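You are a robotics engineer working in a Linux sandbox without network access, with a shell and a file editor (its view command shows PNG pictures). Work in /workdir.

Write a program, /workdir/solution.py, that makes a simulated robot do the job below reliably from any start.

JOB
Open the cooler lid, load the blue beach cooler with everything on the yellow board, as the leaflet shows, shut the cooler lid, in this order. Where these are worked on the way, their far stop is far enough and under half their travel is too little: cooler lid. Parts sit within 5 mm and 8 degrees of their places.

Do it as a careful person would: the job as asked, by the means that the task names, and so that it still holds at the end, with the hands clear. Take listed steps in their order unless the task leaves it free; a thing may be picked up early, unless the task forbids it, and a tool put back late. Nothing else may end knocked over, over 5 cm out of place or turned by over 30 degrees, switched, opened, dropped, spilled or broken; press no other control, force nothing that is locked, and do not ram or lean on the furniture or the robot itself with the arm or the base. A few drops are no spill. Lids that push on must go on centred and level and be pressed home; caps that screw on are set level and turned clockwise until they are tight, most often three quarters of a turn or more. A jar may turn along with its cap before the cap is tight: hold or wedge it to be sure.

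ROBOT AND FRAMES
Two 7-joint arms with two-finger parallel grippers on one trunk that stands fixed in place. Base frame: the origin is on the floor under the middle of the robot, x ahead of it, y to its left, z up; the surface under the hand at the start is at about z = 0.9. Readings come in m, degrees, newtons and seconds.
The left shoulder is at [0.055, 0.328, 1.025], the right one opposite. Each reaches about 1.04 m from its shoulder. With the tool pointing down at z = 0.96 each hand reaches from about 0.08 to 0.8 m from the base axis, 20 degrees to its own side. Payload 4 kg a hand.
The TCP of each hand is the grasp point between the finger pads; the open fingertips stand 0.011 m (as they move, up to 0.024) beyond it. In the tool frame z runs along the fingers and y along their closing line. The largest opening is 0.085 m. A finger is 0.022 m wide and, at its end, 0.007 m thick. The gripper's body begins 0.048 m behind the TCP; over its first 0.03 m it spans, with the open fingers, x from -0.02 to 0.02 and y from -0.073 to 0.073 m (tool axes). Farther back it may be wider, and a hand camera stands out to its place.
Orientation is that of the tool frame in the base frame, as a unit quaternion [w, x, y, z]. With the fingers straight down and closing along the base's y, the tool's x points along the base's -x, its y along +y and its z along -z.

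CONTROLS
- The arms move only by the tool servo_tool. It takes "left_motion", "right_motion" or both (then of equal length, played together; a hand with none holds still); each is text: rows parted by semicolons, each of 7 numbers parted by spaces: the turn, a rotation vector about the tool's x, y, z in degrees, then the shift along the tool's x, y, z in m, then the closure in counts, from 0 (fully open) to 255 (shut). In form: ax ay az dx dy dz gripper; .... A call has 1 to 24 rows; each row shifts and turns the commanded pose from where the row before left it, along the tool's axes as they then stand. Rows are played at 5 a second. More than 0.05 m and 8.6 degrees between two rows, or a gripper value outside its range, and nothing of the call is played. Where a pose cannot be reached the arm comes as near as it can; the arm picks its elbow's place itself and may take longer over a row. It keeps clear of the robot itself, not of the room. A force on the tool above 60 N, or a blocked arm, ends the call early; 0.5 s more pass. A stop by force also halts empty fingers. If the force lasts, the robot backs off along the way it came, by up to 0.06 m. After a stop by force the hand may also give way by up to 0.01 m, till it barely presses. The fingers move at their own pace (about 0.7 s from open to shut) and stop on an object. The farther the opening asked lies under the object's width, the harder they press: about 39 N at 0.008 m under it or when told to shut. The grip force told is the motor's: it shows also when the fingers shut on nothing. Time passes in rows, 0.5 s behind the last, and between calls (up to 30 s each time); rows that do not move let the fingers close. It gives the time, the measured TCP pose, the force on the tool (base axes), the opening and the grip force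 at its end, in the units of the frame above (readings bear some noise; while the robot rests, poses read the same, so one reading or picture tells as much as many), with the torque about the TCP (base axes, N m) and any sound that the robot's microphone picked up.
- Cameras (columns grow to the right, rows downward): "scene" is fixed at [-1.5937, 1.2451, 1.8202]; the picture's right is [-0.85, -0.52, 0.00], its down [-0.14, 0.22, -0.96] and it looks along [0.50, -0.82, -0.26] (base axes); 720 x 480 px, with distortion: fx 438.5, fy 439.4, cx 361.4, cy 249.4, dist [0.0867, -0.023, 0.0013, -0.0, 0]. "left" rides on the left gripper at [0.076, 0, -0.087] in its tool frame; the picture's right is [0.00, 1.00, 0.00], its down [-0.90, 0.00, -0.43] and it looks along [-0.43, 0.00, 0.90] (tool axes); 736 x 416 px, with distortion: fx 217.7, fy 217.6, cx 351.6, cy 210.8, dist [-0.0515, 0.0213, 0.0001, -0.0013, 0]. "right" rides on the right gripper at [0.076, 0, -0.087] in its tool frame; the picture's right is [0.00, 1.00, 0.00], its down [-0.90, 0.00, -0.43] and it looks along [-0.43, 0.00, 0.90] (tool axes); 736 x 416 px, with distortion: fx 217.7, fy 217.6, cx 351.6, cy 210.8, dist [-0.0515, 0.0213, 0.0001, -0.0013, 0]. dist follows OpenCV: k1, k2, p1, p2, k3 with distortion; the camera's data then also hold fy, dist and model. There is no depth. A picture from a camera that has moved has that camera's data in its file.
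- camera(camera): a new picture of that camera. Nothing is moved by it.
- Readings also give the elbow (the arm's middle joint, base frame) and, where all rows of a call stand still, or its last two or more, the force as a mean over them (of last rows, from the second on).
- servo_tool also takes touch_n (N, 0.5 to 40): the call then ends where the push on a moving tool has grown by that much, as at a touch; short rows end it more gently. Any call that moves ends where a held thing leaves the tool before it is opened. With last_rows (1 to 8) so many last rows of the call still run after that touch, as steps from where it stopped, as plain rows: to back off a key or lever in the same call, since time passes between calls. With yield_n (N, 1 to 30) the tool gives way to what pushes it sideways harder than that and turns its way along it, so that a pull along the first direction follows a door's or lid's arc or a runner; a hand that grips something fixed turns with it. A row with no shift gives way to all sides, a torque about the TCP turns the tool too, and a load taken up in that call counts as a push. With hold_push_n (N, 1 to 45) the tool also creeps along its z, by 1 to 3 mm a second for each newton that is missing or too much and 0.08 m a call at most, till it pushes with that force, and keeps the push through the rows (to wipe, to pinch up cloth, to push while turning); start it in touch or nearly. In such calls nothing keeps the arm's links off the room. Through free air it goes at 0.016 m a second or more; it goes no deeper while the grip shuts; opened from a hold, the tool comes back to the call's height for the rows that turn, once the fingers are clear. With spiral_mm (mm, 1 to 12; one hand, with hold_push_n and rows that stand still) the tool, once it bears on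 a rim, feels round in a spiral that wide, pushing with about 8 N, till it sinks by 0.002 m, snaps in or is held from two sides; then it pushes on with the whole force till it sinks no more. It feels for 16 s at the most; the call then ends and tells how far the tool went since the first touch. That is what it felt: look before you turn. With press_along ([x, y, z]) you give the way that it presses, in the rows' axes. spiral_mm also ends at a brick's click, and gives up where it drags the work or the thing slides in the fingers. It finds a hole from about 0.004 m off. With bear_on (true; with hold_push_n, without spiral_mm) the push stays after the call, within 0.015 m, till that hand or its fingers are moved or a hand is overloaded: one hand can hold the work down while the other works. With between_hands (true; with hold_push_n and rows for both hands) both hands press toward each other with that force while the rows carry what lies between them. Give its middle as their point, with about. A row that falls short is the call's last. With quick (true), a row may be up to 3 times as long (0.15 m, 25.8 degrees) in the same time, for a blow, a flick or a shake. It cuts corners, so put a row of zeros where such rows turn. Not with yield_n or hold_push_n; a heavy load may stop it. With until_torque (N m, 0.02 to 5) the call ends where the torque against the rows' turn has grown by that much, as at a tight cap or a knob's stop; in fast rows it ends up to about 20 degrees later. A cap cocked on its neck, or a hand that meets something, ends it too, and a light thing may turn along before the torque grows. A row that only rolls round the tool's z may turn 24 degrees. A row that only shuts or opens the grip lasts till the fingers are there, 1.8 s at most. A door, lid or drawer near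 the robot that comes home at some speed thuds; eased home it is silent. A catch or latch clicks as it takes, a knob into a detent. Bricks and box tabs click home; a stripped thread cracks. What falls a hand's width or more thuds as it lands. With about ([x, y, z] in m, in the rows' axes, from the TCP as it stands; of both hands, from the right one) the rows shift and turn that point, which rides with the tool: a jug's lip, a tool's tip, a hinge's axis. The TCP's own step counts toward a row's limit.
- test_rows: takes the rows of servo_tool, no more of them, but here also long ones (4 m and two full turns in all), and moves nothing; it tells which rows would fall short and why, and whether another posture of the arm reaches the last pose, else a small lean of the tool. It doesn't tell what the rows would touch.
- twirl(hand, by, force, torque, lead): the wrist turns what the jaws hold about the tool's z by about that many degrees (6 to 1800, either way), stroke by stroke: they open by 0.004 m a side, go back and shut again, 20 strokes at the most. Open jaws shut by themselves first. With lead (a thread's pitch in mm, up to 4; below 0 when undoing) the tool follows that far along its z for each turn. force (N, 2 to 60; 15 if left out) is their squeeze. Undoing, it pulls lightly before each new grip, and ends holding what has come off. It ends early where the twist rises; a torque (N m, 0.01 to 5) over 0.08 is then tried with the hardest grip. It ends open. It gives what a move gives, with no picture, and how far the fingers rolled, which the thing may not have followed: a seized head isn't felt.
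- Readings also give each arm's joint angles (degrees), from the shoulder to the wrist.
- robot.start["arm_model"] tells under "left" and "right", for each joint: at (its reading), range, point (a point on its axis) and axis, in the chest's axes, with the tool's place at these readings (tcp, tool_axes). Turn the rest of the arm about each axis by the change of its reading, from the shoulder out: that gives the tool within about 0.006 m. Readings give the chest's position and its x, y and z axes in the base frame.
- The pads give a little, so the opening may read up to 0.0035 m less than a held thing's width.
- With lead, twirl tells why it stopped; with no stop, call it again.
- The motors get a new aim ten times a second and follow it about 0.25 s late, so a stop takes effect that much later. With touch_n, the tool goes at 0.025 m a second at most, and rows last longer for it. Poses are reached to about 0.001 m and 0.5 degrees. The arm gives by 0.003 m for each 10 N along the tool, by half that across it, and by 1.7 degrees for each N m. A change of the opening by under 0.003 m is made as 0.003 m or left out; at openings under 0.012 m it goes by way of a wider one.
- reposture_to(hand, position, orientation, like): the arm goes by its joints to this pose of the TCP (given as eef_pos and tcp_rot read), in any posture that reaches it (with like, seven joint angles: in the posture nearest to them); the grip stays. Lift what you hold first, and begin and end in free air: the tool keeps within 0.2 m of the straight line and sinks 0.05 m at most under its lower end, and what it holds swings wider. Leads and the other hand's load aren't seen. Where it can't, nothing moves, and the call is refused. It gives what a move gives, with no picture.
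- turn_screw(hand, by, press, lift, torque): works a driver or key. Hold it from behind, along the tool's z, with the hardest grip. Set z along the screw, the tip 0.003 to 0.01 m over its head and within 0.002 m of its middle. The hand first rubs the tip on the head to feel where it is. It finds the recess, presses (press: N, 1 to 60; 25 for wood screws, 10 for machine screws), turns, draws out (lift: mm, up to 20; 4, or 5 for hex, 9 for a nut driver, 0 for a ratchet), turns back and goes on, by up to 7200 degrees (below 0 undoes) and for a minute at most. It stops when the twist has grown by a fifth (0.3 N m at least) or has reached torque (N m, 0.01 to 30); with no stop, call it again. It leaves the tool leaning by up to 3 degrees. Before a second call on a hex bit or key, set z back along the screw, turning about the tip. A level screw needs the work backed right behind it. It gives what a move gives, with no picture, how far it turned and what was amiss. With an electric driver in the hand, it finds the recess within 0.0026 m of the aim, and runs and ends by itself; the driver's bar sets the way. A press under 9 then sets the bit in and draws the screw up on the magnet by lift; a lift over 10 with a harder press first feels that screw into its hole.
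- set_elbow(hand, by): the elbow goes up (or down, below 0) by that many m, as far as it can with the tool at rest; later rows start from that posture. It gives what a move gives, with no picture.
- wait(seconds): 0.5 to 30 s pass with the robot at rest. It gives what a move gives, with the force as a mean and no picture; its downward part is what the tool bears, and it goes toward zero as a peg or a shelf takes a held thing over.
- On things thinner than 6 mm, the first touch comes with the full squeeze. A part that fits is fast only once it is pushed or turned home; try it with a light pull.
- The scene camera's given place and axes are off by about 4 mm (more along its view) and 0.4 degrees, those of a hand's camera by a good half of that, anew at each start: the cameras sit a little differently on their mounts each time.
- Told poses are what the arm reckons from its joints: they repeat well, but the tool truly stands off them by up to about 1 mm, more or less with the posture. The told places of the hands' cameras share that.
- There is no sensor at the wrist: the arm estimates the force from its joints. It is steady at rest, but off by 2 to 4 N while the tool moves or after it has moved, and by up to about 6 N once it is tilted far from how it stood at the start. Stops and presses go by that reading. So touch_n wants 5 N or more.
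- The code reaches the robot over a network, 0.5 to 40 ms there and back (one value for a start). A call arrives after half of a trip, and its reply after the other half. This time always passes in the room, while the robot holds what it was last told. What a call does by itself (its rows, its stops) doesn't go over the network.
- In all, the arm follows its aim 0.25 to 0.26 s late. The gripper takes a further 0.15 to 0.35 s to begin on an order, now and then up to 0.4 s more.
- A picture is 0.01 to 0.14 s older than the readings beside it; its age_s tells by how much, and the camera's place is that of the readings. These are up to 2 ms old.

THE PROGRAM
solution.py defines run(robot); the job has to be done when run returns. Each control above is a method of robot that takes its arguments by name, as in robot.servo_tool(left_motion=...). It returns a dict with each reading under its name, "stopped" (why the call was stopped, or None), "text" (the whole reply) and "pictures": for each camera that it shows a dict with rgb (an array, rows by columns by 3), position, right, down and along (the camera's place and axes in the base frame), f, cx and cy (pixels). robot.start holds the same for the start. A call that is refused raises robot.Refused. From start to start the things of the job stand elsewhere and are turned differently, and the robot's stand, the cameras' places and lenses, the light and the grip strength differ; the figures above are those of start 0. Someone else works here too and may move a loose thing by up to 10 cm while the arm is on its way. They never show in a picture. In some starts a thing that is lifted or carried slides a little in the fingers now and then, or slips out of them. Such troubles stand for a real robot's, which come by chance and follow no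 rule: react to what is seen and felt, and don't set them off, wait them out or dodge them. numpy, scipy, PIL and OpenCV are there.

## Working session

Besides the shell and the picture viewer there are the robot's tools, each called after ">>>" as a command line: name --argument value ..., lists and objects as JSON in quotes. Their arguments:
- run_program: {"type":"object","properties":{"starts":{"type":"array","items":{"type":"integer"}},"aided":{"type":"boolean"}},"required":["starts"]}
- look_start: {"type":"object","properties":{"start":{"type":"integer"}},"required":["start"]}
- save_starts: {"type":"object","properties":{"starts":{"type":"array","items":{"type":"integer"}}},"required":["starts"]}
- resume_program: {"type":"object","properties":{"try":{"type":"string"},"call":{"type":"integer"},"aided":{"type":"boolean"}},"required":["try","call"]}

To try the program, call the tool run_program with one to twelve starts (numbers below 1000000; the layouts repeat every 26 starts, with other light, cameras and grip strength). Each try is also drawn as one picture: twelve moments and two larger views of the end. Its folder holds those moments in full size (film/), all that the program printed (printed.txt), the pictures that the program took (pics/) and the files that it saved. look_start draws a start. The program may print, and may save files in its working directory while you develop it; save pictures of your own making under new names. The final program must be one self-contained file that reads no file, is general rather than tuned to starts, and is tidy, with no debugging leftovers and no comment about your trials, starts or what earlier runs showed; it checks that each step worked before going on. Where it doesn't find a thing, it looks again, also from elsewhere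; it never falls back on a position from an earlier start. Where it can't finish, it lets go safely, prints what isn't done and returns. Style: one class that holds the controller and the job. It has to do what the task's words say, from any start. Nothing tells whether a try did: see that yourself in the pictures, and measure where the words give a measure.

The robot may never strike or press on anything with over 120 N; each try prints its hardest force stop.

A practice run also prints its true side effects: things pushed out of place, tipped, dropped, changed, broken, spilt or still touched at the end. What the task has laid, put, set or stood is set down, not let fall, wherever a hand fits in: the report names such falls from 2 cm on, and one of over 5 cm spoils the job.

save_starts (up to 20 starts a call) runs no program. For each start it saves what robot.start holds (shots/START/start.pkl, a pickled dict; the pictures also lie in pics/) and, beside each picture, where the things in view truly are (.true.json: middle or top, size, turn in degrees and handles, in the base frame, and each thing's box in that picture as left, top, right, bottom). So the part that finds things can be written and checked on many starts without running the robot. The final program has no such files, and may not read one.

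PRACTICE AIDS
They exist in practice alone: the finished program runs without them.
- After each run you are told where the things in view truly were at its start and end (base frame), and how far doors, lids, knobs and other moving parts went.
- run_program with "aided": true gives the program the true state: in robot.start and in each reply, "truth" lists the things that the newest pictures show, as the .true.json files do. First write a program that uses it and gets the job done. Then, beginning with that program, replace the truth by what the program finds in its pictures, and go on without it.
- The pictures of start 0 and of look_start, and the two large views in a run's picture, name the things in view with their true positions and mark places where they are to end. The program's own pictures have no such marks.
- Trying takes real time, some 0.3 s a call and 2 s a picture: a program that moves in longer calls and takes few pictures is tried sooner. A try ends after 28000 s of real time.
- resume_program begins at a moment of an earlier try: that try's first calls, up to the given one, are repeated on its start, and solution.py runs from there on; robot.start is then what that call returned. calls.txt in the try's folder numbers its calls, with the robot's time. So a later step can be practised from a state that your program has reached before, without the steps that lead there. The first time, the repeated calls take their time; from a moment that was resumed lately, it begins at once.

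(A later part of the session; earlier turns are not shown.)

>>> run_program --starts '[300,301,302,303,304,305,306,307,308,309,310,311]' --aided false

```text
start 300: the program ran to its end; ended at 518 s after 301 calls; force stops 0; side effects: none; picture: runs/073_start300/film.png
truly, at the start (base frame, m): cooler lid middle [0.603, -0.205, 1.078], turned to -0.0 degrees (shut 0.0, open 108.0); cooler insert middle [0.333, -0.151, 0.973], turned -89.0 degrees; warming stone middle [0.332, 0.029, 0.965], turned -89.0 degrees; warming stone middle [0.335, -0.331, 0.965], turned -89.0 degrees; yellow tortilla pack middle [0.336, -0.406, 0.965], turned -89.0 degrees; blue tortilla pack middle [0.33, 0.184, 0.965], turned -89.0 degrees; red tortilla pack middle [0.337, -0.486, 0.965], turned -89.0 degrees; green tortilla pack middle [0.331, 0.104, 0.965], turned -89.0 degrees; dial thermometer middle [0.243, -0.59, 0.916], turned -101.0 degrees; table marker middle [0.417, 0.161, 0.918], turned 7.0 degrees; cooler handle middle [0.507, -0.205, 1.0], turned to 112.0 degrees (shut 112.0, open 0.0); dial middle [0.54, 0.34, 0.948], turned to 0.0 degrees (shut 0.0, open 355.0); kitchen timer middle [0.54, 0.34, 0.917], turned -100.0 degrees; yellow parts board middle [0.333, -0.151, 0.922], turned -89.0 degrees; beach cooler middle [0.605, -0.205, 0.982], turned -90.0 degrees; press lever middle [0.659, -0.459, 0.939], turned to 183.0 degrees (shut 0.0, open 183.0)
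truly, at the end (base frame, m): cooler lid middle [0.599, -0.21, 1.078], turned to -0.0 degrees (shut 0.0, open 108.0); table marker middle [0.552, -0.214, 1.009], turned 92.0 degrees; cooler leaflet middle [0.331, -0.838, 1.033], turned -90.0 degrees
truly, parts that move: cooler lid turns from 0 (shut) to 108 (open) degrees: -0 at the start, -0 to 108 on the way, -0 at the end; cooler handle turns from 112 (shut) to 0 (open) degrees: 112 at the start, 112 to 112 on the way, 112 at the end; dial turns from 0 (shut) to 355 (open) degrees: 0 at the start, 0 to 0 on the way, 0 at the end; press lever turns from 0 (shut) to 183 (open) degrees: 183 at the start, 183 to 183 on the way, 183 at the end; middle drawer slides from 0 (shut) to 380 (open) mm: 0 at the start, 0 to 0 on the way, 0 at the end; left drawer slides from 0 (shut) to 380 (open) mm: 0 at the start, 0 to 0 on the way, 0 at the end; right drawer slides from 0 (shut) to 380 (open) mm: 0 at the start, 0 to 0 on the way, 0 at the end; kitchen scale tare button slides from 0 (shut) to 2 (open) mm: -0 at the start, -0 to -0 on the way, -0 at the end
The cooler is loaded and shut.

start 301: the program ran to its end; ended at 511 s after 296 calls; force stops 0; side effects: none; picture: runs/073_start301/film.png
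truly, at the start (base frame, m): cooler lid middle [0.603, -0.205, 1.078], turned to -0.0 degrees (shut 0.0, open 108.0); cooler insert middle [0.343, -0.153, 0.973], turned -90.0 degrees; warming stone middle [0.343, 0.027, 0.965], turned -90.0 degrees; warming stone middle [0.342, -0.333, 0.965], turned -90.0 degrees; yellow tortilla pack middle [0.342, -0.408, 0.965], turned -90.0 degrees; blue tortilla pack middle [0.343, 0.182, 0.965], turned -90.0 degrees; red tortilla pack middle [0.342, -0.488, 0.965], turned -90.0 degrees; green tortilla pack middle [0.343, 0.102, 0.965], turned -90.0 degrees; dial thermometer middle [0.312, -0.532, 0.928], turned 96.0 degrees; table marker middle [0.309, 0.265, 0.918], turned -25.0 degrees; cooler handle middle [0.507, -0.205, 1.0], turned to 112.0 degrees (shut 112.0, open 0.0); dial middle [0.54, 0.34, 0.948], turned to 0.0 degrees (shut 0.0, open 355.0); kitchen timer middle [0.54, 0.34, 0.917], turned -100.0 degrees; yellow parts board middle [0.343, -0.153, 0.922], turned -90.0 degrees; beach cooler middle [0.605, -0.205, 0.982], turned -90.0 degrees; press lever middle [0.659, -0.459, 0.939], turned to 183.0 degrees (shut 0.0, open 183.0)
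truly, at the end (base frame, m): cooler lid middle [0.6, -0.204, 1.078], turned to -0.0 degrees (shut 0.0, open 108.0); table marker middle [0.554, -0.203, 1.009], turned 89.0 degrees
truly, parts that move: cooler lid turns from 0 (shut) to 108 (open) degrees: -0 at the start, -0 to 108 on the way, -0 at the end; cooler handle turns from 112 (shut) to 0 (open) degrees: 112 at the start, 112 to 112 on the way, 112 at the end; dial turns from 0 (shut) to 355 (open) degrees: 0 at the start, 0 to 0 on the way, 0 at the end; press lever turns from 0 (shut) to 183 (open) degrees: 183 at the start, 183 to 183 on the way, 183 at the end; middle drawer slides from 0 (shut) to 380 (open) mm: 0 at the start, 0 to 0 on the way, 0 at the end; left drawer slides from 0 (shut) to 380 (open) mm: 0 at the start, 0 to 0 on the way, 0 at the end; right drawer slides from 0 (shut) to 380 (open) mm: 0 at the start, 0 to 0 on the way, 0 at the end; kitchen scale tare button slides from 0 (shut) to 2 (open) mm: -0 at the start, -0 to -0 on the way, -0 at the end
The cooler is loaded and shut.

start 302: the program ran to its end; ended at 526 s after 301 calls; force stops 0; side effects: none; picture: runs/073_start302/film.png
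truly, at the start (base frame, m): cooler lid middle [0.603, -0.205, 1.078], turned to -0.0 degrees (shut 0.0, open 108.0); cooler insert middle [0.307, -0.138, 0.973], turned 106.0 degrees; warming stone middle [0.328, 0.027, 0.965], turned -90.0 degrees; warming stone middle [0.33, -0.333, 0.965], turned -90.0 degrees; yellow tortilla pack middle [0.33, -0.408, 0.965], turned -90.0 degrees; blue tortilla pack middle [0.327, 0.182, 0.965], turned -90.0 degrees; red tortilla pack middle [0.331, -0.488, 0.965], turned -90.0 degrees; green tortilla pack middle [0.328, 0.102, 0.965], turned -90.0 degrees; dial thermometer middle [0.425, -0.4, 0.928], turned -30.0 degrees; table marker middle [0.242, 0.108, 0.918], turned 153.0 degrees; cooler handle middle [0.507, -0.205, 1.0], turned to 112.0 degrees (shut 112.0, open 0.0); dial middle [0.54, 0.34, 0.948], turned to 0.0 degrees (shut 0.0, open 355.0); kitchen timer middle [0.54, 0.34, 0.917], turned -100.0 degrees; yellow parts board middle [0.329, -0.153, 0.922], turned -90.0 degrees; beach cooler middle [0.605, -0.205, 0.982], turned -90.0 degrees; press lever middle [0.659, -0.459, 0.939], turned to 183.0 degrees (shut 0.0, open 183.0)
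truly, at the end (base frame, m): cooler lid middle [0.604, -0.205, 1.078], turned to -0.0 degrees (shut 0.0, open 108.0); table marker middle [0.559, -0.207, 1.009], turned 90.0 degrees
truly, parts that move: cooler lid turns from 0 (shut) to 108 (open) degrees: -0 at the start, -0 to 108 on the way, -0 at the end; cooler handle turns from 112 (shut) to 0 (open) degrees: 112 at the start, 112 to 112 on the way, 112 at the end; dial turns from 0 (shut) to 355 (open) degrees: 0 at the start, 0 to 0 on the way, 0 at the end; press lever turns from 0 (shut) to 183 (open) degrees: 183 at the start, 183 to 183 on the way, 183 at the end; middle drawer slides from 0 (shut) to 380 (open) mm: 0 at the start, 0 to 0 on the way, 0 at the end; left drawer slides from 0 (shut) to 380 (open) mm: 0 at the start, 0 to 0 on the way, 0 at the end
The cooler is loaded and shut.

start 303: the program ran to its end; ended at 602 s after 332 calls; force stops 0; side effects: none; picture: runs/073_start303/film.png
truly, at the start (base frame, m): cooler lid middle [0.603, -0.105, 1.078], turned to -0.0 degrees (shut 0.0, open 108.0); cooler insert middle [0.328, -0.04, 0.973], turned -89.0 degrees; warming stone middle [0.325, 0.14, 0.965], turned -89.0 degrees; warming stone middle [0.33, -0.22, 0.965], turned -89.0 degrees; yellow tortilla pack middle [0.332, -0.295, 0.965], turned -89.0 degrees; blue tortilla pack middle [0.323, 0.295, 0.965], turned -89.0 degrees; red tortilla pack middle [0.333, -0.375, 0.965], turned -89.0 degrees; green tortilla pack middle [0.324, 0.215, 0.965], turned -89.0 degrees; dial thermometer middle [0.241, -0.195, 0.928], turned 106.0 degrees; table marker middle [0.417, 0.218, 0.918], turned -176.0 degrees; dial middle [0.54, 0.44, 0.948], turned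 to 0.0 degrees (shut 0.0, open 355.0); kitchen timer middle [0.54, 0.44, 0.917], turned -100.0 degrees; cooler handle middle [0.507, -0.105, 1.0], turned to 112.0 degrees (shut 112.0, open 0.0); tortilla middle [0.565, 0.2, 0.906], its own corners [[0.618, 0.155, 0.906], [0.61, 0.253, 0.906], [0.511, 0.245, 0.906], [0.52, 0.146, 0.906]], 100% lying open; white plate middle [0.565, 0.2, 0.91], turned -90.0 degrees; press lever middle [0.659, -0.359, 0.939], turned to 183.0 degrees (shut 0.0, open 183.0)
truly, at the end (base frame, m): cooler lid middle [0.603, -0.105, 1.078], turned to -0.0 degrees (shut 0.0, open 108.0); table marker middle [0.558, -0.104, 1.009], turned 90.0 degrees; cooler leaflet middle [0.325, -0.74, 1.033], turned -90.0 degrees; dial middle [0.54, 0.44, 0.948], turned to 0.0 degrees (shut 0.0, open 355.0)
truly, parts that move: cooler lid turns from 0 (shut) to 108 (open) degrees: -0 at the start, -0 to 108 on the way, -0 at the end; dial turns from 0 (shut) to 355 (open) degrees: 0 at the start, 0 to 0 on the way, 0 at the end; cooler handle turns from 112 (shut) to 0 (open) degrees: 112 at the start, 112 to 112 on the way, 112 at the end; press lever turns from 0 (shut) to 183 (open) degrees: 183 at the start, 183 to 183 on the way, 183 at the end; middle drawer slides from 0 (shut) to 380 (open) mm: 0 at the start, 0 to 0 on the way, 0 at the end; left drawer slides from 0 (shut) to 380 (open) mm: 0 at the start, 0 to 0 on the way, 0 at the end
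yellow pack: the part slipped out of the fingers
The cooler is loaded and shut.

start 304: the program ran to its end; ended at 560 s after 318 calls; force stops 0; side effects: none; picture: runs/073_start304/film.png
truly, at the start (base frame, m): cooler lid middle [0.603, -0.055, 1.078], turned to -0.0 degrees (shut 0.0, open 108.0); cooler insert middle [0.327, 0.009, 0.973], turned -113.0 degrees; warming stone middle [0.34, 0.19, 0.965], turned -90.0 degrees; warming stone middle [0.34, -0.17, 0.965], turned -90.0 degrees; yellow tortilla pack middle [0.34, -0.245, 0.965], turned -90.0 degrees; blue tortilla pack middle [0.34, 0.345, 0.965], turned -90.0 degrees; red tortilla pack middle [0.34, -0.325, 0.965], turned -90.0 degrees; green tortilla pack middle [0.34, 0.265, 0.965], turned -90.0 degrees; dial thermometer middle [0.246, -0.414, 0.928], turned 32.0 degrees; table marker middle [0.367, 0.393, 0.918], turned -79.0 degrees; dial middle [0.54, 0.49, 0.948], turned to 0.0 degrees (shut 0.0, open 355.0); tortilla middle [0.565, 0.25, 0.906], its own corners [[0.618, 0.205, 0.906], [0.61, 0.303, 0.906], [0.511, 0.295, 0.906], [0.52, 0.196, 0.906]], 100% lying open; white plate middle [0.565, 0.25, 0.91], turned -90.0 degrees; kitchen timer middle [0.54, 0.49, 0.917], turned -100.0 degrees; cooler handle middle [0.507, -0.055, 1.0], turned to 112.0 degrees (shut 112.0, open 0.0); press lever middle [0.659, -0.309, 0.939], turned to 183.0 degrees (shut 0.0, open 183.0)
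truly, at the end (base frame, m): cooler lid middle [0.599, -0.055, 1.078], turned to -0.0 degrees (shut 0.0, open 108.0); table marker middle [0.552, -0.054, 1.009], turned 90.0 degrees; cooler leaflet middle [0.325, -0.69, 1.033], turned -90.0 degrees; dial middle [0.54, 0.49, 0.948], turned to 0.0 degrees (shut 0.0, open 355.0)
truly, parts that move: cooler lid turns from 0 (shut) to 108 (open) degrees: -0 at the start, -0 to 108 on the way, -0 at the end; dial turns from 0 (shut) to 355 (open) degrees: 0 at the start, 0 to 0 on the way, 0 at the end; cooler handle turns from 112 (shut) to 0 (open) degrees: 112 at the start, 112 to 112 on the way, 112 at the end; press lever turns from 0 (shut) to 183 (open) degrees: 183 at the start, 183 to 183 on the way, 183 at the end; middle drawer slides from 0 (shut) to 380 (open) mm: 0 at the start, 0 to 0 on the way, 0 at the end; left drawer slides from 0 (shut) to 380 (open) mm: 0 at the start, 0 to 0 on the way, 0 at the end; right drawer slides from 0 (shut) to 380 (open) mm: 0 at the start, 0 to 0 on the way, 0 at the end; kitchen scale tare button slides from 0 (shut) to 2 (open) mm: -0 at the start, -0 to -0 on the way, -0 at the end
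The cooler is loaded and shut.

start 305: the program ran to its end; ended at 614 s after 357 calls; force stops 0; side effects: none; picture: runs/073_start305/film.png
truly, at the start (base frame, m): cooler lid middle [0.603, -0.205, 1.078], turned to -0.0 degrees (shut 0.0, open 108.0); cooler insert middle [0.348, -0.164, 0.973], turned 170.0 degrees; warming stone middle [0.351, 0.064, 0.965], turned -89.0 degrees; warming stone middle [0.357, -0.296, 0.965], turned -89.0 degrees; yellow tortilla pack middle [0.359, -0.371, 0.965], turned -89.0 degrees; blue tortilla pack middle [0.349, 0.219, 0.965], turned -89.0 degrees; red tortilla pack middle [0.36, -0.451, 0.965], turned -89.0 degrees; green tortilla pack middle [0.35, 0.139, 0.965], turned -89.0 degrees; dial thermometer middle [0.402, -0.546, 0.928], turned 116.0 degrees; table marker middle [0.444, 0.184, 0.918], turned -59.0 degrees; cooler handle middle [0.507, -0.205, 1.0], turned to 112.0 degrees (shut 112.0, open 0.0); dial middle [0.54, 0.34, 0.948], turned to 0.0 degrees (shut 0.0, open 355.0); kitchen timer middle [0.54, 0.34, 0.917], turned -100.0 degrees; beach cooler middle [0.605, -0.205, 0.982], turned -90.0 degrees; yellow parts board middle [0.354, -0.116, 0.922], turned -89.0 degrees; press lever middle [0.659, -0.459, 0.939], turned to 183.0 degrees (shut 0.0, open 183.0)
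truly, at the end (base frame, m): cooler lid middle [0.602, -0.206, 1.078], turned to -0.0 degrees (shut 0.0, open 108.0); table marker middle [0.555, -0.206, 1.009], turned 89.0 degrees; cooler leaflet middle [0.317, -0.823, 1.033], turned -89.0 degrees
truly, parts that move: cooler lid turns from 0 (shut) to 108 (open) degrees: -0 at the start, -0 to 108 on the way, -0 at the end; cooler handle turns from 112 (shut) to 0 (open) degrees: 112 at the start, 112 to 112 on the way, 112 at the end; dial turns from 0 (shut) to 355 (open) degrees: 0 at the start, 0 to 0 on the way, 0 at the end; press lever turns from 0 (shut) to 183 (open) degrees: 183 at the start, 183 to 183 on the way, 183 at the end; middle drawer slides from 0 (shut) to 380 (open) mm: 0 at the start, 0 to 0 on the way, 0 at the end; left drawer slides from 0 (shut) to 380 (open) mm: 0 at the start, 0 to 0 on the way, 0 at the end; right drawer slides from 0 (shut) to 380 (open) mm: 0 at the start, 0 to 0 on the way, 0 at the end; kitchen scale tare button slides from 0 (shut) to 2 (open) mm: -0 at the start, -0 to -0 on the way, -0 at the end
right stone: the part slipped out of the fingers
red pack: the part slipped out of the fingers
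thermometer: the fingers met something on their way
The cooler is loaded and shut.

start 306: the program ran to its end; ended at 566 s after 320 calls; force stops 0; side effects: none; picture: runs/073_start306/film.png
truly, at the start (base frame, m): cooler lid middle [0.703, -0.255, 1.078], turned to -0.0 degrees (shut 0.0, open 108.0); cooler insert middle [0.428, -0.187, 0.973], turned -90.0 degrees; warming stone middle [0.429, -0.007, 0.965], turned -90.0 degrees; warming stone middle [0.427, -0.367, 0.965], turned -90.0 degrees; yellow tortilla pack middle [0.426, -0.442, 0.965], turned -90.0 degrees; blue tortilla pack middle [0.431, 0.148, 0.965], turned -90.0 degrees; red tortilla pack middle [0.425, -0.522, 0.965], turned -90.0 degrees; green tortilla pack middle [0.43, 0.068, 0.965], turned -90.0 degrees; dial thermometer middle [0.463, -0.622, 0.928], turned 95.0 degrees; table marker middle [0.515, 0.136, 0.918], turned -139.0 degrees; yellow parts board middle [0.428, -0.187, 0.922], turned -90.0 degrees; cooler handle middle [0.607, -0.255, 1.0], turned to 112.0 degrees (shut 112.0, open 0.0); dial middle [0.64, 0.29, 0.948], turned to 0.0 degrees (shut 0.0, open 355.0); kitchen timer middle [0.64, 0.29, 0.917], turned -100.0 degrees; beach cooler middle [0.705, -0.255, 0.982], turned -90.0 degrees; middle drawer middle [0.469, -0.368, 0.754], slid to 0.0 (shut 0.0, open 0.38)
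truly, at the end (base frame, m): cooler lid middle [0.701, -0.257, 1.078], turned to -0.0 degrees (shut 0.0, open 108.0); table marker middle [0.654, -0.258, 1.009], turned 89.0 degrees
truly, parts that move: cooler lid turns from 0 (shut) to 108 (open) degrees: -0 at the start, -0 to 108 on the way, -0 at the end; cooler handle turns from 112 (shut) to 0 (open) degrees: 112 at the start, 112 to 112 on the way, 112 at the end; dial turns from 0 (shut) to 355 (open) degrees: 0 at the start, 0 to 0 on the way, 0 at the end; middle drawer slides from 0 (shut) to 380 (open) mm: 0 at the start, 0 to 0 on the way, 0 at the end; press lever turns from 0 (shut) to 183 (open) degrees: 183 at the start, 183 to 183 on the way, 183 at the end; right drawer slides from 0 (shut) to 380 (open) mm: 0 at the start, 0 to 0 on the way, 0 at the end; left drawer slides from 0 (shut) to 380 (open) mm: 0 at the start, 0 to 0 on the way, 0 at the end; kitchen scale tare button slides from 0 (shut) to 2 (open) mm: -0 at the start, -0 to -0 on the way, -0 at the end
secure the thermometer: the thermometer is no longer where it was
right stone: the part slipped out of the fingers
The cooler is loaded and shut.

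start 307: the program ran to its end; ended at 490 s after 291 calls; force stops 0; side effects: none; picture: runs/073_start307/film.png
truly, at the start (base frame, m): cooler lid middle [0.653, -0.205, 1.078], turned to -0.0 degrees (shut 0.0, open 108.0); cooler insert middle [0.412, -0.137, 0.967], turned -179.0 degrees; warming stone middle [0.382, 0.07, 0.965], turned -88.0 degrees; warming stone middle [0.394, -0.29, 0.965], turned -88.0 degrees; yellow tortilla pack middle [0.396, -0.365, 0.965], turned -88.0 degrees; blue tortilla pack middle [0.378, 0.225, 0.965], turned -88.0 degrees; red tortilla pack middle [0.398, -0.445, 0.965], turned -88.0 degrees; green tortilla pack middle [0.38, 0.145, 0.965], turned -88.0 degrees; dial thermometer middle [0.324, -0.521, 0.928], turned 141.0 degrees; table marker middle [0.476, -0.006, 0.918], turned 158.0 degrees; cooler handle middle [0.557, -0.205, 1.0], turned to 112.0 degrees (shut 112.0, open 0.0); dial middle [0.59, 0.34, 0.948], turned to 0.0 degrees (shut 0.0, open 355.0); kitchen timer middle [0.59, 0.34, 0.917], turned -100.0 degrees; yellow parts board middle [0.388, -0.11, 0.922], turned -88.0 degrees; beach cooler middle [0.655, -0.205, 0.982], turned -90.0 degrees; middle drawer middle [0.419, -0.318, 0.754], slid to 0.0 (shut 0.0, open 0.38)
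truly, at the end (base frame, m): cooler lid middle [0.649, -0.207, 1.078], turned to -0.0 degrees (shut 0.0, open 108.0); cooler insert middle [0.652, -0.21, 0.979], turned 90.0 degrees; warming stone middle [0.653, -0.32, 0.991], turned -90.0 degrees; yellow tortilla pack middle [0.655, -0.131, 0.991], turned -90.0 degrees; blue tortilla pack middle [0.653, -0.175, 0.991], turned -90.0 degrees; red tortilla pack middle [0.653, -0.244, 0.991], turned -90.0 degrees; green tortilla pack middle [0.652, -0.289, 0.991], turned -90.0 degrees; table marker middle [0.605, -0.209, 1.009], turned 90.0 degrees
truly, parts that move: cooler lid turns from 0 (shut) to 108 (open) degrees: -0 at the start, -0 to 108 on the way, -0 at the end; cooler handle turns from 112 (shut) to 0 (open) degrees: 112 at the start, 112 to 112 on the way, 112 at the end; dial turns from 0 (shut) to 355 (open) degrees: 0 at the start, 0 to 0 on the way, 0 at the end; middle drawer slides from 0 (shut) to 380 (open) mm: 0 at the start, 0 to 0 on the way, 0 at the end; press lever turns from 0 (shut) to 183 (open) degrees: 183 at the start, 183 to 183 on the way, 183 at the end; left drawer slides from 0 (shut) to 380 (open) mm: 0 at the start, 0 to 0 on the way, 0 at the end; right drawer slides from 0 (shut) to 380 (open) mm: 0 at the start, 0 to 0 on the way, 0 at the end
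thermometer: the fingers did not close on the part
The cooler is loaded and shut.

start 308: the program ran to its end; ended at 622 s after 346 calls; force stops 0; side effects: none; picture: runs/073_start308/film.png
truly, at the start (base frame, m): cooler lid middle [0.603, -0.105, 1.078], turned to -0.0 degrees (shut 0.0, open 108.0); cooler insert middle [0.311, -0.017, 0.973], turned 93.0 degrees; warming stone middle [0.326, 0.139, 0.965], turned -90.0 degrees; warming stone middle [0.325, -0.221, 0.965], turned -90.0 degrees; yellow tortilla pack middle [0.325, -0.296, 0.965], turned -90.0 degrees; blue tortilla pack middle [0.326, 0.294, 0.965], turned -90.0 degrees; red tortilla pack middle [0.325, -0.376, 0.965], turned -90.0 degrees; green tortilla pack middle [0.326, 0.214, 0.965], turned -90.0 degrees; dial thermometer middle [0.238, -0.429, 0.928], turned -126.0 degrees; table marker middle [0.383, 0.389, 0.918], turned -153.0 degrees; dial middle [0.54, 0.44, 0.948], turned to 0.0 degrees (shut 0.0, open 355.0); kitchen timer middle [0.54, 0.44, 0.917], turned -100.0 degrees; cooler handle middle [0.507, -0.105, 1.0], turned to 112.0 degrees (shut 112.0, open 0.0); tortilla middle [0.565, 0.2, 0.906], its own corners [[0.618, 0.155, 0.906], [0.61, 0.253, 0.906], [0.511, 0.245, 0.906], [0.52, 0.146, 0.906]], 100% lying open; white plate middle [0.565, 0.2, 0.91], turned -90.0 degrees; press lever middle [0.659, -0.359, 0.939], turned to 183.0 degrees (shut 0.0, open 183.0)
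truly, at the end (base frame, m): cooler lid middle [0.603, -0.102, 1.078], turned to -0.0 degrees (shut 0.0, open 108.0); table marker middle [0.556, -0.101, 1.009], turned 90.0 degrees; cooler leaflet middle [0.332, -0.729, 1.033], turned -90.0 degrees; dial middle [0.54, 0.44, 0.948], turned to 0.0 degrees (shut 0.0, open 355.0)
truly, parts that move: cooler lid turns from 0 (shut) to 108 (open) degrees: -0 at the start, -0 to 108 on the way, -0 at the end; dial turns from 0 (shut) to 355 (open) degrees: 0 at the start, 0 to 0 on the way, 0 at the end; cooler handle turns from 112 (shut) to 0 (open) degrees: 112 at the start, 112 to 112 on the way, 112 at the end; press lever turns from 0 (shut) to 183 (open) degrees: 183 at the start, 183 to 183 on the way, 183 at the end; middle drawer slides from 0 (shut) to 380 (open) mm: 0 at the start, 0 to 0 on the way, 0 at the end; right drawer slides from 0 (shut) to 380 (open) mm: 0 at the start, 0 to 0 on the way, 0 at the end; left drawer slides from 0 (shut) to 380 (open) mm: 0 at the start, 0 to 0 on the way, 0 at the end; kitchen scale tare button slides from 0 (shut) to 2 (open) mm: -0 at the start, -0 to -0 on the way, -0 at the end
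The cooler is loaded and shut.

start 309: the program ran to its end; ended at 576 s after 329 calls; force stops 0; side effects: none; picture: runs/073_start309/film.png
truly, at the start (base frame, m): cooler lid middle [0.653, -0.105, 1.078], turned to -0.0 degrees (shut 0.0, open 108.0); cooler insert middle [0.382, -0.029, 0.973], turned -91.0 degrees; warming stone middle [0.384, 0.151, 0.965], turned -91.0 degrees; warming stone middle [0.38, -0.209, 0.965], turned -91.0 degrees; yellow tortilla pack middle [0.379, -0.284, 0.965], turned -91.0 degrees; blue tortilla pack middle [0.385, 0.306, 0.965], turned -91.0 degrees; red tortilla pack middle [0.379, -0.364, 0.965], turned -91.0 degrees; green tortilla pack middle [0.384, 0.226, 0.965], turned -91.0 degrees; dial thermometer middle [0.329, -0.435, 0.928], turned 70.0 degrees; table marker middle [0.291, 0.171, 0.918], turned 135.0 degrees; dial middle [0.59, 0.44, 0.948], turned to 0.0 degrees (shut 0.0, open 355.0); kitchen timer middle [0.59, 0.44, 0.917], turned -100.0 degrees; cooler handle middle [0.557, -0.105, 1.0], turned to 112.0 degrees (shut 112.0, open 0.0); tortilla middle [0.615, 0.2, 0.906], its own corners [[0.668, 0.155, 0.906], [0.66, 0.253, 0.906], [0.561, 0.245, 0.906], [0.57, 0.146, 0.906]], 100% lying open; white plate middle [0.615, 0.2, 0.91], turned -90.0 degrees; yellow parts board middle [0.382, -0.029, 0.922], turned -91.0 degrees
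truly, at the end (base frame, m): cooler lid middle [0.653, -0.108, 1.078], turned to -0.0 degrees (shut 0.0, open 108.0); table marker middle [0.606, -0.111, 1.009], turned 91.0 degrees; cooler leaflet middle [0.37, -0.726, 1.033], turned -89.0 degrees
truly, parts that move: cooler lid turns from 0 (shut) to 108 (open) degrees: -0 at the start, -0 to 108 on the way, -0 at the end; dial turns from 0 (shut) to 355 (open) degrees: 0 at the start, 0 to 0 on the way, 0 at the end; cooler handle turns from 112 (shut) to 0 (open) degrees: 112 at the start, 112 to 112 on the way, 112 at the end; press lever turns from 0 (shut) to 183 (open) degrees: 183 at the start, 183 to 183 on the way, 183 at the end; middle drawer slides from 0 (shut) to 380 (open) mm: 0 at the start, 0 to 0 on the way, 0 at the end; left drawer slides from 0 (shut) to 380 (open) mm: 0 at the start, 0 to 0 on the way, 0 at the end; right drawer slides from 0 (shut) to 380 (open) mm: 0 at the start, 0 to 0 on the way, 0 at the end
The cooler is loaded and shut.

start 310: the program ran to its end; ended at 596 s after 339 calls; force stops 0; side effects: none; picture: runs/073_start310/film.png
truly, at the start (base frame, m): cooler lid middle [0.603, -0.205, 1.078], turned to -0.0 degrees (shut 0.0, open 108.0); cooler insert middle [0.345, -0.107, 0.972], turned 1.0 degrees; warming stone middle [0.338, 0.046, 0.965], turned -91.0 degrees; warming stone middle [0.332, -0.314, 0.965], turned -91.0 degrees; yellow tortilla pack middle [0.331, -0.389, 0.965], turned -91.0 degrees; blue tortilla pack middle [0.34, 0.201, 0.965], turned -91.0 degrees; red tortilla pack middle [0.329, -0.469, 0.965], turned -91.0 degrees; green tortilla pack middle [0.339, 0.121, 0.965], turned -91.0 degrees; dial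 thermometer middle [0.299, -0.249, 0.928], turned -114.0 degrees; table marker middle [0.329, 0.252, 0.918], turned -105.0 degrees; cooler handle middle [0.507, -0.205, 1.0], turned to 112.0 degrees (shut 112.0, open 0.0); dial middle [0.54, 0.34, 0.948], turned to 0.0 degrees (shut 0.0, open 355.0); kitchen timer middle [0.54, 0.34, 0.917], turned -100.0 degrees; yellow parts board middle [0.335, -0.134, 0.922], turned -91.0 degrees; beach cooler middle [0.605, -0.205, 0.982], turned -90.0 degrees; press lever middle [0.659, -0.459, 0.939], turned to 183.0 degrees (shut 0.0, open 183.0)
truly, at the end (base frame, m): cooler lid middle [0.601, -0.207, 1.078], turned to -0.0 degrees (shut 0.0, open 108.0); table marker middle [0.557, -0.21, 1.009], turned 91.0 degrees; cooler leaflet middle [0.329, -0.83, 1.033], turned -89.0 degrees
truly, parts that move: cooler lid turns from 0 (shut) to 108 (open) degrees: -0 at the start, -0 to 108 on the way, -0 at the end; cooler handle turns from 112 (shut) to 0 (open) degrees: 112 at the start, 112 to 112 on the way, 112 at the end; dial turns from 0 (shut) to 355 (open) degrees: 0 at the start, 0 to 0 on the way, 0 at the end; press lever turns from 0 (shut) to 183 (open) degrees: 183 at the start, 183 to 183 on the way, 183 at the end; middle drawer slides from 0 (shut) to 380 (open) mm: 0 at the start, 0 to 0 on the way, 0 at the end; left drawer slides from 0 (shut) to 380 (open) mm: 0 at the start, 0 to 0 on the way, 0 at the end; kitchen scale tare button slides from 0 (shut) to 2 (open) mm: -0 at the start, -0 to -0 on the way, -0 at the end
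insert: the insert is no longer where it was
thermometer: the thermometer is no longer where it was
marker: the marker was caught at the holders and had to be pushed out
The cooler is loaded and shut.

start 311: the program ran to its end; ended at 558 s after 322 calls; force stops 0; side effects: none; picture: runs/073_start311/film.png
truly, at the start (base frame, m): cooler lid middle [0.603, -0.055, 1.078], turned to -0.0 degrees (shut 0.0, open 108.0); cooler insert middle [0.337, 0.02, 0.973], turned -89.0 degrees; warming stone middle [0.335, 0.2, 0.965], turned -89.0 degrees; warming stone middle [0.34, -0.16, 0.965], turned -89.0 degrees; yellow tortilla pack middle [0.341, -0.235, 0.965], turned -89.0 degrees; blue tortilla pack middle [0.333, 0.355, 0.965], turned -89.0 degrees; red tortilla pack middle [0.342, -0.315, 0.965], turned -89.0 degrees; green tortilla pack middle [0.334, 0.275, 0.965], turned -89.0 degrees; dial thermometer middle [0.414, -0.378, 0.928], turned 146.0 degrees; table marker middle [0.235, 0.233, 0.923], turned 141.0 degrees; dial middle [0.54, 0.49, 0.948], turned to 0.0 degrees (shut 0.0, open 355.0); tortilla middle [0.565, 0.25, 0.906], its own corners [[0.618, 0.205, 0.906], [0.61, 0.303, 0.906], [0.511, 0.295, 0.906], [0.52, 0.196, 0.906]], 100% lying open; white plate middle [0.565, 0.25, 0.91], turned -90.0 degrees; kitchen timer middle [0.54, 0.49, 0.917], turned -100.0 degrees; cooler handle middle [0.507, -0.055, 1.0], turned to 112.0 degrees (shut 112.0, open 0.0); press lever middle [0.659, -0.309, 0.939], turned to 183.0 degrees (shut 0.0, open 183.0)
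truly, at the end (base frame, m): cooler lid middle [0.604, -0.058, 1.078], turned to -0.0 degrees (shut 0.0, open 108.0); table marker middle [0.56, -0.059, 1.009], turned -89.0 degrees; cooler leaflet middle [0.325, -0.69, 1.033], turned -90.0 degrees; dial middle [0.54, 0.49, 0.948], turned to 0.0 degrees (shut 0.0, open 355.0)
truly, parts that move: cooler lid turns from 0 (shut) to 108 (open) degrees: -0 at the start, -0 to 108 on the way, -0 at the end; dial turns from 0 (shut) to 355 (open) degrees: 0 at the start, 0 to 0 on the way, 0 at the end; cooler handle turns from 112 (shut) to 0 (open) degrees: 112 at the start, 112 to 112 on the way, 112 at the end; press lever turns from 0 (shut) to 183 (open) degrees: 183 at the start, 183 to 183 on the way, 183 at the end; middle drawer slides from 0 (shut) to 380 (open) mm: 0 at the start, 0 to 0 on the way, 0 at the end; left drawer slides from 0 (shut) to 380 (open) mm: 0 at the start, 0 to 0 on the way, 0 at the end; right drawer slides from 0 (shut) to 380 (open) mm: 0 at the start, 0 to 0 on the way, 0 at the end
marker: the marker lay where the left hand could not get at it
The cooler is loaded and shut.
```

```bash
cd /workdir && cp solution.py src_old/solution_073.py && cp src/job.py src_old/job_073.py && cp src/find.py src_old/find_073.py; cat dev3/fin.py; python3 dev3/fin.py 073; ls runs/073_start300 runs/073_start300/pics | head -30
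```

```text
# usage: fin.py RUNNO : crop of the last look into the open cooler, for every start
import sys,glob,json,cv2,numpy as np,os
T=[]
for d in sorted(glob.glob(f'/workdir/runs/{sys.argv[1]}_start*'),key=lambda d:int(d.split('start')[1])):
    F=sorted(glob.glob(d+'/pics/*_*.json'),key=lambda f:int(os.path.basename(f).split('_')[0])); F=[f for f in F if 'true' not in f]
    pick=None
    for f in F:
        j=json.load(open(f))
        if 'along' in j and abs(j['along'][2]+1)<0.01 and abs(j['right'][1])>0.97 and j['position'][0]>0.5: pick=f
    im=cv2.imread(pick[:-4]+'png'); j=json.load(open(pick)); cx,cy=int(j['cx']),int(j['cy'])
    im=im[cy-135:cy+65,cx-150:cx+150]; g=np.log(110/255)/np.log(max(np.median(im),5)/255)
    im=cv2.resize((255*(im/255)**min(g,1)).astype(np.uint8),None,fx=1.6,fy=1.6,interpolation=cv2.INTER_CUBIC)
    cv2.putText(im,d.split('start')[1],(4,18),0,0.6,(0,0,255),2); T.append(im)
while len(T)%3: T.append(T[0]*0)
cv2.imwrite('/workdir/v/a.png',np.vstack([np.hstack(T[i:i+3]) for i in range(0,len(T),3)]))
runs/073_start300:
calls.txt
film
film.png
pics
printed.txt
solution.py

runs/073_start300/pics:
000_left.json
000_left.png
000_right.json
000_right.png
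000_scene.json
000_scene.png
008_right.json
008_right.png
010_right.json
010_right.png
013_right.json
013_right.png
024_right.json
024_right.png
027_right.json
027_right.png
029_right.json
029_right.png
032_right.json
032_right.png
034_right.json
```

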